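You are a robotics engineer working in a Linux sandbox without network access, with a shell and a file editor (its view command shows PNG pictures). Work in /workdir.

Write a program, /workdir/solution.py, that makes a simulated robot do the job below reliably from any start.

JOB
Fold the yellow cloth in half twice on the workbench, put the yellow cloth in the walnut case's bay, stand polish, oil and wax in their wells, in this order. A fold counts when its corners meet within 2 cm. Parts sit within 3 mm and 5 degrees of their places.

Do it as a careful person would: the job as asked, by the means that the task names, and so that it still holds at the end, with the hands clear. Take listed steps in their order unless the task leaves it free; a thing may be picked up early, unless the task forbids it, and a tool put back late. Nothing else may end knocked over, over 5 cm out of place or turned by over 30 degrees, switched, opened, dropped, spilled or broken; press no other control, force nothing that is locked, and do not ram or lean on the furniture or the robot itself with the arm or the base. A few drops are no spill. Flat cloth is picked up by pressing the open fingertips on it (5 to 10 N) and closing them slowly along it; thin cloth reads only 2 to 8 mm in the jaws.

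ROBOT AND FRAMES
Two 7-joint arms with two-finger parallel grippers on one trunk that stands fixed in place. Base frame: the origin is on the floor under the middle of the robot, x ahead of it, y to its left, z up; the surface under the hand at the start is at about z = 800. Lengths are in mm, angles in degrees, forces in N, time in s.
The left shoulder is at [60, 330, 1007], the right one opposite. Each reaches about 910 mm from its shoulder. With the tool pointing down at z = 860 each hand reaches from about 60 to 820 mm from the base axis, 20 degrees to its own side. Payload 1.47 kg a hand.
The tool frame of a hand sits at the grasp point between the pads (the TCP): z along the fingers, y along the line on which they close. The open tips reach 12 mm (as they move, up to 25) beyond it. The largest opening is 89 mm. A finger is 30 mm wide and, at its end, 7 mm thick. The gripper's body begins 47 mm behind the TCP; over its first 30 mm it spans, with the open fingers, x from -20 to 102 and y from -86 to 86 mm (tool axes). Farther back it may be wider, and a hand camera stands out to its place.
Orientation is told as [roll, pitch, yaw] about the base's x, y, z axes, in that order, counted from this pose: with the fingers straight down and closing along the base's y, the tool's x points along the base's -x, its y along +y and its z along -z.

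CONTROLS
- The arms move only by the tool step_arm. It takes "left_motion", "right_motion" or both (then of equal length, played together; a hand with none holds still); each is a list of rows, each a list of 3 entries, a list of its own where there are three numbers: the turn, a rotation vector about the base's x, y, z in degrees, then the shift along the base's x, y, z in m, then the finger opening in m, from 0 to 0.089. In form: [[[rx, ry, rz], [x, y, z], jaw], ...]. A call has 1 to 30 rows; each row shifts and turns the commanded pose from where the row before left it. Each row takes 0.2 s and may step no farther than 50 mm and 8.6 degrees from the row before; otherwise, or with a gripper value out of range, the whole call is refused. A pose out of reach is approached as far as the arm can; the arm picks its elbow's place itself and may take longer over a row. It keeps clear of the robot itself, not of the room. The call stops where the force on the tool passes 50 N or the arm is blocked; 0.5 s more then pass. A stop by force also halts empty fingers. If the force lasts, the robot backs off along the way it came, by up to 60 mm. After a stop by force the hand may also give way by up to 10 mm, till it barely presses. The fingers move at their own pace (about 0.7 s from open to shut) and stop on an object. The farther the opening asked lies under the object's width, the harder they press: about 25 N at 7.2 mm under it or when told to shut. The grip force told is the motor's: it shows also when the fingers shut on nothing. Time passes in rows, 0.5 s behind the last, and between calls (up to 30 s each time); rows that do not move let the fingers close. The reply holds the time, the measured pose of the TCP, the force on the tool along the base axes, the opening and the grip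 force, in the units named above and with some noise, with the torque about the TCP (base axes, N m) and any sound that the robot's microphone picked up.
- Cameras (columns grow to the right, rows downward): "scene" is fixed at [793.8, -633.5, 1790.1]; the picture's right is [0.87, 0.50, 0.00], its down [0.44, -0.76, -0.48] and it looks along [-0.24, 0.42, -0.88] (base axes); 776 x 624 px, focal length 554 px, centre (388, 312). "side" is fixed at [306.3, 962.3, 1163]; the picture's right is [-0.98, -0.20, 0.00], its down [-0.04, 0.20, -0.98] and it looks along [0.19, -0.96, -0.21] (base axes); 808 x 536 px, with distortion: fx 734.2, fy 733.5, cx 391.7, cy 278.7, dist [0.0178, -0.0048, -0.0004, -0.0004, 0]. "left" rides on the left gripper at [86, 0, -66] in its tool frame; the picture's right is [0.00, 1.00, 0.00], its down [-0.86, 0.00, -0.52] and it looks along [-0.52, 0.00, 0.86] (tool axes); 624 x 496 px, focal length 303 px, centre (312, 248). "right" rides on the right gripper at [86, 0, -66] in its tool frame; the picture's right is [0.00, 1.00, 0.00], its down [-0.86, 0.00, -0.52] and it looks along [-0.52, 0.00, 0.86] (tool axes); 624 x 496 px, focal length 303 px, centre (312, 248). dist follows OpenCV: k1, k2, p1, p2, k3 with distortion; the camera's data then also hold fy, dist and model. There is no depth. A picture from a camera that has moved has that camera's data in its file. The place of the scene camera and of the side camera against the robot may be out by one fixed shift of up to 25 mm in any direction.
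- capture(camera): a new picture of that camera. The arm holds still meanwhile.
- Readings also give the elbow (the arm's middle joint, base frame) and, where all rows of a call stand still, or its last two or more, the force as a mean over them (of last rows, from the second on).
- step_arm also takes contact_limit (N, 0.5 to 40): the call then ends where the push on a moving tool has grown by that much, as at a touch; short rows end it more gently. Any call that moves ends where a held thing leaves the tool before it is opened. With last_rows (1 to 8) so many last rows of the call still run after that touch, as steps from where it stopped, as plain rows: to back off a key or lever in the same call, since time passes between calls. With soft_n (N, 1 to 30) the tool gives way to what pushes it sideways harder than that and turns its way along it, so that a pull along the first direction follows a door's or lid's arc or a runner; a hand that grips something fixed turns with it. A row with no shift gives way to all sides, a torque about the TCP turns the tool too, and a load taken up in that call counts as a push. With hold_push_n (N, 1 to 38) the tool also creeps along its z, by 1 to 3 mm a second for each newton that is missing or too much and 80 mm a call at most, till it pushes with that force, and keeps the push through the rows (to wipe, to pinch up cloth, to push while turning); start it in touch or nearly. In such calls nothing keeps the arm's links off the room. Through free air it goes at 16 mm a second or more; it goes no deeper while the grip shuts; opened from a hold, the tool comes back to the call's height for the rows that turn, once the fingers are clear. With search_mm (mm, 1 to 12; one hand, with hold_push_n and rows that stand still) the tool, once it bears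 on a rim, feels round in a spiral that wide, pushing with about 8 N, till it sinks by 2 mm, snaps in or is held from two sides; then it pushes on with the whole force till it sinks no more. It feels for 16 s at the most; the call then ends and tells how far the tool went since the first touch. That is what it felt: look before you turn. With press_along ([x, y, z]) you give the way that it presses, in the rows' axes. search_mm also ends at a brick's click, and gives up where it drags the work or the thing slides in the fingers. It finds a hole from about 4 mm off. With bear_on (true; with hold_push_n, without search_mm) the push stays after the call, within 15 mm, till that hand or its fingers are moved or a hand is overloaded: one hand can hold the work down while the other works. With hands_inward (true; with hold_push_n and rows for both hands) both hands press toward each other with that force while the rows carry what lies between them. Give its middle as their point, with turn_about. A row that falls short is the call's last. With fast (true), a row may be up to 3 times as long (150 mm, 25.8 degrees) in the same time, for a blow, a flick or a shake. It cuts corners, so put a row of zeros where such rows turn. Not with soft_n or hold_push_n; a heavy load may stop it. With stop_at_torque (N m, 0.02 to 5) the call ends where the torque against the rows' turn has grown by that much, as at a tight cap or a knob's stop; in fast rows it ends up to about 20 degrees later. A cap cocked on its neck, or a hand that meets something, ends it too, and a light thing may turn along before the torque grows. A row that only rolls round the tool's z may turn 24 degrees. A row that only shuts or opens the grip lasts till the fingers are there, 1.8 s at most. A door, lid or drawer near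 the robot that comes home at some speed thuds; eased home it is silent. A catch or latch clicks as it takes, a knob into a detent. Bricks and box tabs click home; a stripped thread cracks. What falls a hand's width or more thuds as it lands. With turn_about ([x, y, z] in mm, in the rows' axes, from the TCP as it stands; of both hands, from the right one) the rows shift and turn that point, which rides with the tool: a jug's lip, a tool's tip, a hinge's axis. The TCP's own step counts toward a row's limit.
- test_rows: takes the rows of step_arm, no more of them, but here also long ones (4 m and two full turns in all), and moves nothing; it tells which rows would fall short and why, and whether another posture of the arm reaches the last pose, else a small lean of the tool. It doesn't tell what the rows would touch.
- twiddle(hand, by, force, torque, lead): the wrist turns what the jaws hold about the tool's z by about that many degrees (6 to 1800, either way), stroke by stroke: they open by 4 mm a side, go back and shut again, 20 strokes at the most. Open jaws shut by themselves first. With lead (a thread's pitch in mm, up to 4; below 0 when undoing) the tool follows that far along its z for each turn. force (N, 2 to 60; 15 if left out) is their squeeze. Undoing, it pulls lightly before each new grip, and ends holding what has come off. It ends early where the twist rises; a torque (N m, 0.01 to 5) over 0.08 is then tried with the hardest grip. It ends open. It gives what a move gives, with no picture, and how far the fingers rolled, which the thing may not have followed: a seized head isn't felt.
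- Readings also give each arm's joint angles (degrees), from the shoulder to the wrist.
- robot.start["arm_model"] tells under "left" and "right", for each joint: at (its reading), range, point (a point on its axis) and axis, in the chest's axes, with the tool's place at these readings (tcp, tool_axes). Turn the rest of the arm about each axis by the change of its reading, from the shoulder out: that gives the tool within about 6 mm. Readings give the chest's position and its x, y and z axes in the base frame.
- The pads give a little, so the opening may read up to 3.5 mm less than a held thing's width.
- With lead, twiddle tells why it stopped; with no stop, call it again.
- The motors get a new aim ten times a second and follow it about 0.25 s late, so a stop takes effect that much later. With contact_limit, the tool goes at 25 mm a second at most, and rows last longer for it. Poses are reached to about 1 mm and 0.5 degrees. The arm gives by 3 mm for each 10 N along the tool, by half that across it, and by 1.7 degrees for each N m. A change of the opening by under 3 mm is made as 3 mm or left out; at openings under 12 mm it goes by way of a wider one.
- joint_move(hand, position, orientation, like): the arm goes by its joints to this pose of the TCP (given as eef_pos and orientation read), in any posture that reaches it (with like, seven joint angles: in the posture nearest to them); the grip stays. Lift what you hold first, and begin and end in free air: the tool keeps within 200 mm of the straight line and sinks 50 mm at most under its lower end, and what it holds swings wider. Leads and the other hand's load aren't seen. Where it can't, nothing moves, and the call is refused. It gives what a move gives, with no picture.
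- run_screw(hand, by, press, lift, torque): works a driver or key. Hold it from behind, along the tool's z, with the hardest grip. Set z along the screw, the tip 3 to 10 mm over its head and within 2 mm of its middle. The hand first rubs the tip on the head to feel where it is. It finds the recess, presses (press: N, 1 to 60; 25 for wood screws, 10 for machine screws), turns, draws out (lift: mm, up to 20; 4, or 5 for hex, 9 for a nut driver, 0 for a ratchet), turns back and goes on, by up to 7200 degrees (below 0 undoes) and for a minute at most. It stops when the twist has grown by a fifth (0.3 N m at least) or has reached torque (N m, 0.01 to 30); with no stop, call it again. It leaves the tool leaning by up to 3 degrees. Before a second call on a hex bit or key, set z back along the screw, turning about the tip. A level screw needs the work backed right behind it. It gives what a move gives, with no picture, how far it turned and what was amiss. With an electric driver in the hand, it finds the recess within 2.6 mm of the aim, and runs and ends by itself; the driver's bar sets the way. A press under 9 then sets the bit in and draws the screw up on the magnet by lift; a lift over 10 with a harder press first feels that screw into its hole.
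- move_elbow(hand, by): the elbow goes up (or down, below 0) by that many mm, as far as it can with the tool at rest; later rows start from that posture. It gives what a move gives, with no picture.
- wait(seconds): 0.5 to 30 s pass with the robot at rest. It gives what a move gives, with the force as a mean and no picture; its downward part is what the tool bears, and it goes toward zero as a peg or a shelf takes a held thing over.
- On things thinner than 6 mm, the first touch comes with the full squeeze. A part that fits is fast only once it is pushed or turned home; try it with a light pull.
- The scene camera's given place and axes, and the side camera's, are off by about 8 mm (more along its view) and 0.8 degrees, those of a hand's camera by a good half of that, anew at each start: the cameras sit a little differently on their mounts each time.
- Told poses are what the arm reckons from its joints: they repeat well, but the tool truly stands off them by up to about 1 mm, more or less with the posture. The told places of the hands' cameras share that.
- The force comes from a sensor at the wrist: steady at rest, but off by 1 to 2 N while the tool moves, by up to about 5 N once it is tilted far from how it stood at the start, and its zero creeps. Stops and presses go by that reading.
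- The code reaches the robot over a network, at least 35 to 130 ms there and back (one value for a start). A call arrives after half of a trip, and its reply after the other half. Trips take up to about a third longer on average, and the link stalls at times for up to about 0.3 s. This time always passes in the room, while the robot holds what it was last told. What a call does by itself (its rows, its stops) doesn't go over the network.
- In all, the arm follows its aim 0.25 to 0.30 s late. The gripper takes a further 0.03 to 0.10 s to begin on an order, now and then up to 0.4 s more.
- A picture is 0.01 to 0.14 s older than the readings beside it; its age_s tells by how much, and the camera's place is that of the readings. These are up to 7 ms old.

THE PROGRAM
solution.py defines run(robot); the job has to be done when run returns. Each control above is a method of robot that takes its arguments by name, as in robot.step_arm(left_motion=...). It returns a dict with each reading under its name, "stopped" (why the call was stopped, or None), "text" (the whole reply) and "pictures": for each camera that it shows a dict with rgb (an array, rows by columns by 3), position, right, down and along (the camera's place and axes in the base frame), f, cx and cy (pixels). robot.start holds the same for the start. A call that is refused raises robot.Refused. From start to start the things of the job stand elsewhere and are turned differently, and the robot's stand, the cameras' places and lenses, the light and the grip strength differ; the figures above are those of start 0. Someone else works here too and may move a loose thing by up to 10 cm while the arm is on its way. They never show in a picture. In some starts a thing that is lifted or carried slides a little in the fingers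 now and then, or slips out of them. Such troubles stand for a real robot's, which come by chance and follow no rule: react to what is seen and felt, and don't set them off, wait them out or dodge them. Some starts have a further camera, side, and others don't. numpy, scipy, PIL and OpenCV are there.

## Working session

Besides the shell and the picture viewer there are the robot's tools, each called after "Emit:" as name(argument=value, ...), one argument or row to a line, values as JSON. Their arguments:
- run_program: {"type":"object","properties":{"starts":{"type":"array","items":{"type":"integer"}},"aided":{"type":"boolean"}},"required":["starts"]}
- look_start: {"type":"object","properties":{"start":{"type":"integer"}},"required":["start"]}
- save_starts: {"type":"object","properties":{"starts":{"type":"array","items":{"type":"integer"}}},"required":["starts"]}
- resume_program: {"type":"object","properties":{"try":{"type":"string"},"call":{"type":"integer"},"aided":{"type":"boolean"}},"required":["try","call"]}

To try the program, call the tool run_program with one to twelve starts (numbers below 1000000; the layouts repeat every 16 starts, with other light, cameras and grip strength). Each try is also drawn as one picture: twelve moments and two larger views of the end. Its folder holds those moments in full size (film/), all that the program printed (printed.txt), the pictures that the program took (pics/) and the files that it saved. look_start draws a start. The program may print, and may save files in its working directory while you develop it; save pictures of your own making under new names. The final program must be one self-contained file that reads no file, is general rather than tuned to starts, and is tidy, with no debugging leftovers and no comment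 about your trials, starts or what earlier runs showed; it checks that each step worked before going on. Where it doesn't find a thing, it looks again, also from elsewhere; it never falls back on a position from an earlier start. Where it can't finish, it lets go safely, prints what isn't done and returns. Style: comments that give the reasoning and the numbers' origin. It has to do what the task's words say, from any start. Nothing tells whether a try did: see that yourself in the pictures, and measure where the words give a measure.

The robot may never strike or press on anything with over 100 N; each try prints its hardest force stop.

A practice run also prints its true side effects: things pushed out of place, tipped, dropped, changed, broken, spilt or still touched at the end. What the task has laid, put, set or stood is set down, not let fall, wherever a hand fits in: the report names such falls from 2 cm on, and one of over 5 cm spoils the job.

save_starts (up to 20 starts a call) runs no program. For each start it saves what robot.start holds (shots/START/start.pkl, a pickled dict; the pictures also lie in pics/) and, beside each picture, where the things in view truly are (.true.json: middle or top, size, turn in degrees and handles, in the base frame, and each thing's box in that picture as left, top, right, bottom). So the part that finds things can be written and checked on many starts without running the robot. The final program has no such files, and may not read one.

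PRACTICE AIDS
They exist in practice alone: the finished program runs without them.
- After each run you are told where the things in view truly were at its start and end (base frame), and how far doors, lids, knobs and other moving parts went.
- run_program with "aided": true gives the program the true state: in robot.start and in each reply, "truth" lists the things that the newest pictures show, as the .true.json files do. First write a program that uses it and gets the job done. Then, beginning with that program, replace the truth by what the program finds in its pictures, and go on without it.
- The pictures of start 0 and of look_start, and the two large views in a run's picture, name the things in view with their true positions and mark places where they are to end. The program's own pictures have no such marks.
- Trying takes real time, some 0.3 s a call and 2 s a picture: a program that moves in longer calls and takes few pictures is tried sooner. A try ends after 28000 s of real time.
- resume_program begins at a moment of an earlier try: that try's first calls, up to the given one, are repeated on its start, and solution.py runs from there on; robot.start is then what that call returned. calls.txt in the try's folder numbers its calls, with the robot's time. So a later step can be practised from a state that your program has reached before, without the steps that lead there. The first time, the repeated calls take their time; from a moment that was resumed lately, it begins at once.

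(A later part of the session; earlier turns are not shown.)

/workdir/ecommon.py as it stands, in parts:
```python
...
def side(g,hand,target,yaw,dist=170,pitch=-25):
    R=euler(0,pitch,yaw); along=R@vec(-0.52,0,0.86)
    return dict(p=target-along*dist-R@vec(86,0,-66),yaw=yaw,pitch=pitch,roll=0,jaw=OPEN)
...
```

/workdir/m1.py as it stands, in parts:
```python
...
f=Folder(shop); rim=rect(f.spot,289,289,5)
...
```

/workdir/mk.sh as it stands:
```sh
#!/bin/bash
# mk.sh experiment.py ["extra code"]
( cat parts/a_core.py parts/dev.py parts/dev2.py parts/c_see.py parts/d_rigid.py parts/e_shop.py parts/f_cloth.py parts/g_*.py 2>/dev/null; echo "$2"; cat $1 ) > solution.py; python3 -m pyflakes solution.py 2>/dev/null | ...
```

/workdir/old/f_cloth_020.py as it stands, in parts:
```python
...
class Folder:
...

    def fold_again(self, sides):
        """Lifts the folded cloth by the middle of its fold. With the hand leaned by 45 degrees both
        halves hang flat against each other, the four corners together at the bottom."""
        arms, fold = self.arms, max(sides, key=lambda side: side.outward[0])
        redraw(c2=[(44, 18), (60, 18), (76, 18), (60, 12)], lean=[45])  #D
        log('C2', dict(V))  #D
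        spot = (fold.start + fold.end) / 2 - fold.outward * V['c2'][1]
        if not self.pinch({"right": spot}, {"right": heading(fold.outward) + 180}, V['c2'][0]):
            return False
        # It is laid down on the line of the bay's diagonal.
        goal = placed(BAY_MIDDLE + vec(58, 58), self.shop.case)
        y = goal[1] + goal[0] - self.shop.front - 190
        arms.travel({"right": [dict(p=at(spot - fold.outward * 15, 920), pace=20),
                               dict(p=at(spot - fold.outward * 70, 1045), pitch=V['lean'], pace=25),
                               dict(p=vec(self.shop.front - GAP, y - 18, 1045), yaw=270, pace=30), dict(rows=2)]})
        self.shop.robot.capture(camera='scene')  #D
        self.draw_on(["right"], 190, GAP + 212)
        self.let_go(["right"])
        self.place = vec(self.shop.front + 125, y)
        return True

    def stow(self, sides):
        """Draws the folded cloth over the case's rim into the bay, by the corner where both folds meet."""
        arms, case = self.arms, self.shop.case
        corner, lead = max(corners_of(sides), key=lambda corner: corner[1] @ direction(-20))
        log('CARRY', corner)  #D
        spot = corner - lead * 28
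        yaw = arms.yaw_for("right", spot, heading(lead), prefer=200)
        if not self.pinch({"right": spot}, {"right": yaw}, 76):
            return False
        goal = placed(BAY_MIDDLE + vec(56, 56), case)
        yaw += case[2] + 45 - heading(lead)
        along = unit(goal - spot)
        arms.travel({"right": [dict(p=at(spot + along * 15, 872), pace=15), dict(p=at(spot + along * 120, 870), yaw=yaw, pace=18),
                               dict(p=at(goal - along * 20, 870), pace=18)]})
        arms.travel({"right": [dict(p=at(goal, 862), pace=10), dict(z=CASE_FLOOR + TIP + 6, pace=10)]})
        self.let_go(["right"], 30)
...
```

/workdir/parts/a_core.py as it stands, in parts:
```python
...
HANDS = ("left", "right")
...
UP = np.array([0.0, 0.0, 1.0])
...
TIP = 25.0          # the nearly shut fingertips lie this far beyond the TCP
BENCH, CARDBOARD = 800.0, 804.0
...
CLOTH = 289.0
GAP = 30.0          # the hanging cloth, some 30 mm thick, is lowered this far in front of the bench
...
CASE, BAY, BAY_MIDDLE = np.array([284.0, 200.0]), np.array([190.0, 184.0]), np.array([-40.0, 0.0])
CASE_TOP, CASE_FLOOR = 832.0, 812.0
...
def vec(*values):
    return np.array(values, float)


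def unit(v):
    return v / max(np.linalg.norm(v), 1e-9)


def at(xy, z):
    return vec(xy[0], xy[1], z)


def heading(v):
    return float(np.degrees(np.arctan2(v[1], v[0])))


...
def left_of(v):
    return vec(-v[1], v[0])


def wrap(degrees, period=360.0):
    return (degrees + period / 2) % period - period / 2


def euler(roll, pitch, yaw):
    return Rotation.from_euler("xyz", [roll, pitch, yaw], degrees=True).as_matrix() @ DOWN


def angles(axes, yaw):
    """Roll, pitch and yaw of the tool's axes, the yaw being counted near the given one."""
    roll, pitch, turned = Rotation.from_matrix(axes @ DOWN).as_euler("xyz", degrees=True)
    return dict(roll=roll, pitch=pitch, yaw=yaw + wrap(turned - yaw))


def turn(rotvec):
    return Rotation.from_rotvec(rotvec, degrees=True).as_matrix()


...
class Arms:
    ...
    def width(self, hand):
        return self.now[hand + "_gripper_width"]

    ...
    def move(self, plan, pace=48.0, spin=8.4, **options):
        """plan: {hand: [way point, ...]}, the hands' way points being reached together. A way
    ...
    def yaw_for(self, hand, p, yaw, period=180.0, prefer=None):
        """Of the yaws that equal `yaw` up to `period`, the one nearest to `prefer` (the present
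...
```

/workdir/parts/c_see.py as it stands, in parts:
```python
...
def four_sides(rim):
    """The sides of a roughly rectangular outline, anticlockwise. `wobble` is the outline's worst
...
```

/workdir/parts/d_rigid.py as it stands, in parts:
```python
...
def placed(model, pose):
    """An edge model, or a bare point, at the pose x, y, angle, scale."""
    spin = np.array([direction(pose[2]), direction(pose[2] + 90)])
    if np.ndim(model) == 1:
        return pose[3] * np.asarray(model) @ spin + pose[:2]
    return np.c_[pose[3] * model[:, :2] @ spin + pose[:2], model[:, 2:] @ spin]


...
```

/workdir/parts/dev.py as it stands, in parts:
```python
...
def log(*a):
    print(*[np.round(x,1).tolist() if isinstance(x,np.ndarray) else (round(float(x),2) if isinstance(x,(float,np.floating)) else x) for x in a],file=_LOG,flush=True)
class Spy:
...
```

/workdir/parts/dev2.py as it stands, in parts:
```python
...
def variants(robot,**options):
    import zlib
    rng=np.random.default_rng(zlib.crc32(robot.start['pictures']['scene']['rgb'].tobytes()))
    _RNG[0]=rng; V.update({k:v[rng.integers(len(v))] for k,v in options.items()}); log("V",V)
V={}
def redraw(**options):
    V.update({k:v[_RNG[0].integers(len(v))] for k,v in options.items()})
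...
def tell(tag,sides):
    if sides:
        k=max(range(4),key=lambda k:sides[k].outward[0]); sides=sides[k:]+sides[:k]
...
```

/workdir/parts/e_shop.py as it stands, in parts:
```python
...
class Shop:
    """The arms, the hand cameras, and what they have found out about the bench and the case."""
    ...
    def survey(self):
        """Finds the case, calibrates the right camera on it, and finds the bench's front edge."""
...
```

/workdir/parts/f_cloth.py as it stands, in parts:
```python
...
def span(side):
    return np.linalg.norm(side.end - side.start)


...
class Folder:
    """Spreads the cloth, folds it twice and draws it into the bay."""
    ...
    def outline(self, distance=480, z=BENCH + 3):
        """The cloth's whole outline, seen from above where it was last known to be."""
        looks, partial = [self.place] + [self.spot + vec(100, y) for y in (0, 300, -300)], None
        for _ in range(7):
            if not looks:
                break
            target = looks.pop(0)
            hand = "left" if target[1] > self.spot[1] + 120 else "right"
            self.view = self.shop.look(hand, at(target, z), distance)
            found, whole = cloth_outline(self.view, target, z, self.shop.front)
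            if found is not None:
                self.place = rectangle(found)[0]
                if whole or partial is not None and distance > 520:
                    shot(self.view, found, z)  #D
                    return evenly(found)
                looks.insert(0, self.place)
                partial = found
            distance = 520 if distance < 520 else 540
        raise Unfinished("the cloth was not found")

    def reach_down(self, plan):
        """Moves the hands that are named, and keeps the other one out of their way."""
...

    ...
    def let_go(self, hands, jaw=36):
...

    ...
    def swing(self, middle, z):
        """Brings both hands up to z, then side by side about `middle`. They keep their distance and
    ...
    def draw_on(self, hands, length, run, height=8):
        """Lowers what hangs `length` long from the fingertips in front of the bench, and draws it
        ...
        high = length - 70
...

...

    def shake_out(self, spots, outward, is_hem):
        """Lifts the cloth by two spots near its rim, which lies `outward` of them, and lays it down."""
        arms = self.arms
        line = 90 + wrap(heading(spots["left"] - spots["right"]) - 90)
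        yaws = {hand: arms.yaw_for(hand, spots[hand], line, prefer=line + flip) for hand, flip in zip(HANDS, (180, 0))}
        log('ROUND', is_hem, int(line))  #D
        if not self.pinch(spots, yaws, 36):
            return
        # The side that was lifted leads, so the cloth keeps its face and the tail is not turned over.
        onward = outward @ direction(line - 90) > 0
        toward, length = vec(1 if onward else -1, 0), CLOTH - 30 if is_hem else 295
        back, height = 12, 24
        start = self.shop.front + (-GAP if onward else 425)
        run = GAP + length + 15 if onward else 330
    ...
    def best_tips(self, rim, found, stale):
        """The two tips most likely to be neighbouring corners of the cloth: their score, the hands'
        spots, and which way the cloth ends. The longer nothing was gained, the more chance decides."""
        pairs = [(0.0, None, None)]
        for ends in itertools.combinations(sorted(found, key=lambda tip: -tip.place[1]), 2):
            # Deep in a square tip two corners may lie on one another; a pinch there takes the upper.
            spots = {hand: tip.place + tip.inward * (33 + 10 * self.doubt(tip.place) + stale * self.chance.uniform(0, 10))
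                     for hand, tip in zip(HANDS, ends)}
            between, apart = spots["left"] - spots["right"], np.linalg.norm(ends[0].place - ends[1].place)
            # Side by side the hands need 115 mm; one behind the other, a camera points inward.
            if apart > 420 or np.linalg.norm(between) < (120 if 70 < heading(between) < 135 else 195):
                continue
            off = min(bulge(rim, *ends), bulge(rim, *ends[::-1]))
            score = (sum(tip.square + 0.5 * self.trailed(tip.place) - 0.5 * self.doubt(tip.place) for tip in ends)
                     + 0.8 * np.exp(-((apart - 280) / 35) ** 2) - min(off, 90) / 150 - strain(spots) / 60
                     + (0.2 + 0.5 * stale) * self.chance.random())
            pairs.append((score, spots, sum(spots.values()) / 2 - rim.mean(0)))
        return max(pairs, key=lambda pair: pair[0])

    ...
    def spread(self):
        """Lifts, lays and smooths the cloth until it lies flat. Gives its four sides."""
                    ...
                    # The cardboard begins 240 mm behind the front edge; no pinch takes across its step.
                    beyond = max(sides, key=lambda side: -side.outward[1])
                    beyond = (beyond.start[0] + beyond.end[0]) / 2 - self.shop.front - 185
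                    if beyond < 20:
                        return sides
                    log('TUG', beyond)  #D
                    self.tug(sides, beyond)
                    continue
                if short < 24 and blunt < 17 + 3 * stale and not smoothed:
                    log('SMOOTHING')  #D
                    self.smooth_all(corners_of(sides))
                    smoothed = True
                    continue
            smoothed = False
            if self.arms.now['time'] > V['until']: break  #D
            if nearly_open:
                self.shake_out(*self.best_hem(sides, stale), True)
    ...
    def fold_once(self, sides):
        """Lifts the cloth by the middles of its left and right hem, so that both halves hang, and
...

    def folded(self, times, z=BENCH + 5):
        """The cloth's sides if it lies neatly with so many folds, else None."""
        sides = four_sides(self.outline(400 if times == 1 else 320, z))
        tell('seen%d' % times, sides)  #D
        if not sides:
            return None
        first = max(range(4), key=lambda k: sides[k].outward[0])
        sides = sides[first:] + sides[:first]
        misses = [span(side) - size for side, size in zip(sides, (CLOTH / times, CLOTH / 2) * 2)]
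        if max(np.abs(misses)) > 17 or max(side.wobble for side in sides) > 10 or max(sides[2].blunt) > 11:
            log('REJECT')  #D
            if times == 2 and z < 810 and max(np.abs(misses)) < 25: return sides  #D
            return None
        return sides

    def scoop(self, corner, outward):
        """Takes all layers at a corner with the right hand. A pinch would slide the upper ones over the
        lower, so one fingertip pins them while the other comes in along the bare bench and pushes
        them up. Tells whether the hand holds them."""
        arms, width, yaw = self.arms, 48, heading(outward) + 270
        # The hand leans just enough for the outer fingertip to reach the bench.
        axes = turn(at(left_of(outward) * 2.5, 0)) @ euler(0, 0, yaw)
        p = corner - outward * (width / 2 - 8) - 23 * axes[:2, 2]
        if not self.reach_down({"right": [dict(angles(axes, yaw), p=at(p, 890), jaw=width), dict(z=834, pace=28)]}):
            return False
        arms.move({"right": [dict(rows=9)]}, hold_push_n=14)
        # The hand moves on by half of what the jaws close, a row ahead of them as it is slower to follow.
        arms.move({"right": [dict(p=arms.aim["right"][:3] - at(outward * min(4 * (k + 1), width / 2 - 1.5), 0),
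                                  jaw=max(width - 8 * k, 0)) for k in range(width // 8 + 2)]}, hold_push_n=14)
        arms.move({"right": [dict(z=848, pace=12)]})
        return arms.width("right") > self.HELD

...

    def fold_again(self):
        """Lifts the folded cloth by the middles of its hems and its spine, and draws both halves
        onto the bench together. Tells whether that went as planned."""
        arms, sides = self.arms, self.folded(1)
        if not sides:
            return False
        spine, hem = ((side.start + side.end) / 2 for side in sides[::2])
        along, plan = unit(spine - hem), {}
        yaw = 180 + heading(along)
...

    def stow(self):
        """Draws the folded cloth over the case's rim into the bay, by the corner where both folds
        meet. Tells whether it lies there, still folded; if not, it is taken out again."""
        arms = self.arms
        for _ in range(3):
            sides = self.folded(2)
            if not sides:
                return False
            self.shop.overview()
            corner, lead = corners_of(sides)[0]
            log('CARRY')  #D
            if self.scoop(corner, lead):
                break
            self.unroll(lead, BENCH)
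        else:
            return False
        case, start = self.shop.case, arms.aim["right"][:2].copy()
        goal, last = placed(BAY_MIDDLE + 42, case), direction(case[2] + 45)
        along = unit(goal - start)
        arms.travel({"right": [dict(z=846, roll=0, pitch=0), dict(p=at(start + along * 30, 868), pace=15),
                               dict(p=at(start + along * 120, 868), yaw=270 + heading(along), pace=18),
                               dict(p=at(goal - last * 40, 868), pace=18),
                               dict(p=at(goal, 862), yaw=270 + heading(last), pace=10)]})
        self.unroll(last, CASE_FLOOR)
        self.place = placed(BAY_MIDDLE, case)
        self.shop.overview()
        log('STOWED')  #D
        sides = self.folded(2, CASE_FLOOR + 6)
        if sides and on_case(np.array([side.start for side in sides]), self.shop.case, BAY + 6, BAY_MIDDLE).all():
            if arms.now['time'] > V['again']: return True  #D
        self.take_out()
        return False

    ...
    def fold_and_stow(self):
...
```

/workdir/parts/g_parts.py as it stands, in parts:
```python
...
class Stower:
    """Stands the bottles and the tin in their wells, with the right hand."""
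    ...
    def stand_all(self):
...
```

View /workdir/v/a.png

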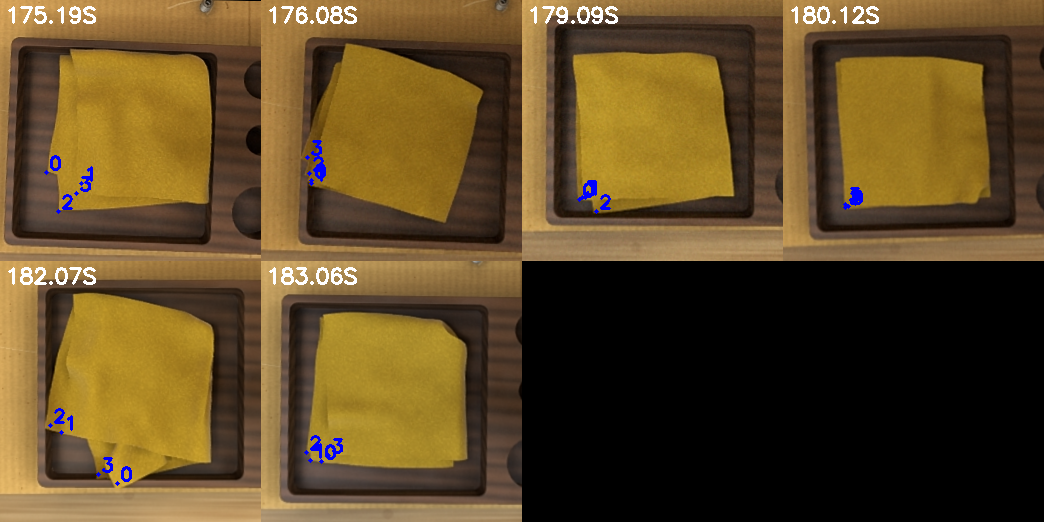

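```bash
cd /workdir && cp parts/f_cloth.py old/f_cloth_049.py && python3 - <<'E'
import re
p='parts/f_cloth.py'; s=open(p).read()
def sub(a,b):
    global s
    assert s.count(a)==1,(s.count(a),a)
    s=s.replace(a,b)
# hands' room by their real yaws
sub('''    def shake_out(self, spots, outward, is_hem):
        """Lifts the cloth by two spots near its rim, which lies `outward` of them, and lays it down."""
        arms = self.arms
        line = 90 + wrap(heading(spots["left"] - spots["right"]) - 90)
        yaws = {hand: arms.yaw_for(hand, spots[hand], line, prefer=line + flip) for hand, flip in zip(HANDS, (180, 0))}
''','''    def abreast(self, spots):
        """The line between two spots, the yaws that pinch pleats along it, and whether the hands
        have room there. Side by side they need 120 mm, and 75 more for a camera that a wrist's
        stop keeps from pointing outward."""
        between = spots["left"] - spots["right"]
        line = 90 + wrap(heading(between) - 90)
        wanted = {"left": line + 180, "right": line}
        yaws = {hand: self.arms.yaw_for(hand, spots[hand], line, prefer=wanted[hand]) for hand in HANDS}
        return line, yaws, np.linalg.norm(between) > 120 + sum(75 for hand in HANDS if abs(yaws[hand] - wanted[hand]) > 90)

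    def shake_out(self, spots, outward, is_hem):
        """Lifts the cloth by two spots near its rim, which lies `outward` of them, and lays it down."""
        arms = self.arms
        line, yaws, _ = self.abreast(spots)
''')
sub('''            between, apart = spots["left"] - spots["right"], np.linalg.norm(ends[0].place - ends[1].place)
            # Side by side the hands need 115 mm; one behind the other, a camera points inward.
            if apart > 420 or np.linalg.norm(between) < (120 if 70 < heading(between) < 135 else 195):
''','''            apart = np.linalg.norm(ends[0].place - ends[1].place)
            if apart > 420 or not self.abreast(spots)[2]:
''')
sub("if short < 24 and blunt < 17 + 3 * stale and not smoothed:","if short < 24 and blunt < 35 and not smoothed:")
a=s.index("    def folded(self"); b=s.index("    def scoop(")
s=s[:a]+'''    def sides(self, distance, z=BENCH + 5):
        """The folded cloth's sides: the far one, then the left, the near and the right one."""
        sides = four_sides(self.outline(distance, z))
        if not sides:
            return None
        first = max(range(4), key=lambda k: sides[k].outward[0])
        return sides[first:] + sides[:first]

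    def strip(self):
        """The sides of the cloth if it lies neatly folded once. If it is folded askew it is opened."""
        sides = self.sides(400)
        tell('seen1', sides)  #D
        if not sides:
            return None
        misses = np.abs([span(side) - size for side, size in zip(sides, (CLOTH, CLOTH / 2) * 2)])
        if max(misses[::2]) < 11.5 and max(misses[1::2]) < 7.5 and max(sides[2].blunt + tuple(side.wobble for side in sides)) < 10:
            return sides
        log('REJECT')  #D
        if max(misses) < 35:
            near, inward = sides[2], unit(sides[2].end - sides[2].start) * 35
            spots = dict(zip(HANDS, (near.start + inward - near.outward * 38, near.end - inward - near.outward * 38)))
            self.shake_out(spots, -near.outward, True)
        return None

    def packet(self, z=BENCH + 5):
        """The sides of the cloth if it lies neatly folded twice."""
        sides = self.sides(320, z)
        tell('seen2', sides)  #D
        if not sides:
            return None
        misses = [span(side) - CLOTH / 2 for side in sides]
        if max(np.abs(misses)) > 13 or misses[1] + misses[2] > 13 or max(side.wobble for side in sides) > 10 or max(sides[2].blunt) > 11:
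            log('REJECT')  #D
            if z < 810 and max(np.abs(misses)) < 18: return sides  #D
            return None
        return sides

'''+s[b:]
a=s.index("    def fold_again(self"); b=s.index("    def stow(")
s=s[:a]+'''    def fold_again(self, sides):
        """Lifts the folded cloth by the middles of its hems and its spine, and draws both halves
        onto the bench together. Tells whether that went as planned."""
        arms, case, plan = self.arms, self.shop.case, {}
        spine, hem = ((side.start + side.end) / 2 for side in sides[::2])
        along = unit(spine - hem)
        yaw = 180 + heading(along)
        redraw(inset=[2, 4.5], push=[19, 24])  #D
        log('M2', {'v_': '%g,%g' % (V['inset'], V['push'])})  #D
        # Upright fingertips pinch up the top layer alone. Leaned, each digs one corner into the cloth's
        # edge and takes both. The two hands lean apart, as their bodies have no room otherwise.
        for hand, spot, lean in (("left", hem + along * V['inset'], 25), ("right", spine - along * 5, -15)):
            axes = turn(at(-left_of(along) * lean, 0)) @ euler(0, 0, yaw)
            p = at(spot, BENCH + 2) - (TIP - 2) * axes[:, 2] + np.sign(lean) * 15 * axes[:, 0]
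            plan[hand] = [dict(angles(axes, yaw), p=p + UP * 60, jaw=32), dict(p=p - axes[:, 2] * 8, pace=25)]
        if not self.reach_down(plan):
            return False
        # The push is raised in steps: the hands creep the faster the more of it is missing.
        for push in (8, 15, V['push']):
            arms.move({hand: [dict(rows=4)] for hand in HANDS}, hold_push_n=push)
        arms.move({hand: [dict(jaw=0, rows=2)] for hand in HANDS}, hold_push_n=push)
        log('SHUT', [(arms.width(h), int(arms.now[h + '_grasp_force'])) for h in HANDS])  #D
        arms.move({hand: [dict(z=880, pace=15)] for hand in HANDS})
        log('UP', [(arms.width(h), int(arms.now[h + '_grasp_force'])) for h in HANDS])  #D
        # The corner in the right hand is to land on the bay's diagonal, along which it is drawn in.
        bay = placed(BAY_MIDDLE, case)
        y = bay[1] + bay[0] - (self.shop.front + 215) + CLOTH / 4
        if not self.swing(vec(self.shop.front - GAP, np.clip(y, -90, 120)), 985):
            return False
        self.draw_on(HANDS, 130, GAP + 195, 12)
        self.let_go(HANDS)
        self.place = np.mean(self.held, 0) - vec(60, 0)
        log('FOLD2')  #D
        return True

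'''+s[b:]
sub("sides = self.folded(2)\n","sides = self.packet()\n")
sub("sides = self.folded(2, CASE_FLOOR + 6)","sides = self.packet(CASE_FLOOR + 6)")
sub("placed(BAY_MIDDLE + 42, case)","placed(BAY_MIDDLE + 49, case)")
sub('''        for _ in range(7):
            if self.fold_once(self.spread()) and self.fold_again() and self.stow():
''','''        for _ in range(10):
            sides = self.fold_once(self.spread()) and self.strip()
            if sides and self.fold_again(sides) and self.stow():
''')
open(p,'w').write(s)
E
cat > x3.py <<'E'
def run(robot):
    robot=SPY[0]=Spy(robot)
    variants(robot,until=[600],again=[480])
    shop=Shop(robot); shop.survey(); f=Folder(shop)
    try:
        f.fold_and_stow()
        Stower(shop).stand_all(); log('DONE')
    except Exception as e:
        import traceback; log('unfinished',traceback.format_exc())
E
./mk.sh x3.py; cat m1.py | head -40; grep -h "^#4 " runs/04[3-8]*/log.txt | head -0; cat runs/048*/log.txt | head -1
```

```text
V.update(W=48,out=8,trials=1,again=0); _RNG[0]=np.random.default_rng()
f=Folder(shop); rim=rect(f.spot,289,289,5)
for i in range(8):
    sc,sp,out=f.best_tips(rim,tips(rim),3); f.shake_out(sp,out,False); f.held=[]
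    f.shake_out(*f.best_hem(four_sides(rim),3),True); f.held=[]
f.hang(tips(rim)[0]); f.smooth_all(corners_of(four_sides(rim)))
f.tug(four_sides(rim),30); print(f.fold_once(four_sides(rim))); f.take_back(HANDS)
f.outline=lambda *a: rect((380,0),147,289,2); print(f.fold_again())
shop.overview=lambda: None
f.outline=lambda *a: rect((380,70),147,147,2) if len(a)<2 or a[1]<810 else rect((556,-274),147,147,2); print(f.stow())
f.take_out()
for d in (120,170,200,230,700,800):
    p=SHOULDER['left']*vec(1,1,0)+vec(d,0,825); ax=leaned('left',p,DOWN); print(d,ax[:,2].round(2),stretch('left',p,ax).round())
{'until': 9999, 'again': 0, 'W': 48, 'out': 8, 'H': 10, 'lean': 4, 'push': 14, 'trials': 0, 'shut': 0, 'short': 0, 'at': 8, 'press': 6, 'list': [(8, -5, 20, 34, 0), (25, 0, 16, 32, 0), (12, -12, 12, 34, 0), (0.1, -5, 3, 34, 0), (25, -4, 16, 32, 0)]}
```

```bash
cd /workdir && sed -i 's/print(f.fold_again())/print(f.fold_again(f.strip())); f.outline=lambda *a: rect((380,0),167,289,2); print(f.strip())/' m1.py && python3 mock.py m1.py 2>&1 | tail -15; ./mk.sh x3.py
```

```text
True
True
None
True
120 [-0.39  0.   -0.92] 165.0
170 [-0.21  0.   -0.98] 165.0
200 [-0.1   0.   -0.99] 165.0
230 [ 0.  0. -1.] 167.0
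700 [ 0.  0. -1.] 627.0
800 [ 0.41  0.   -0.91] 630.0
```

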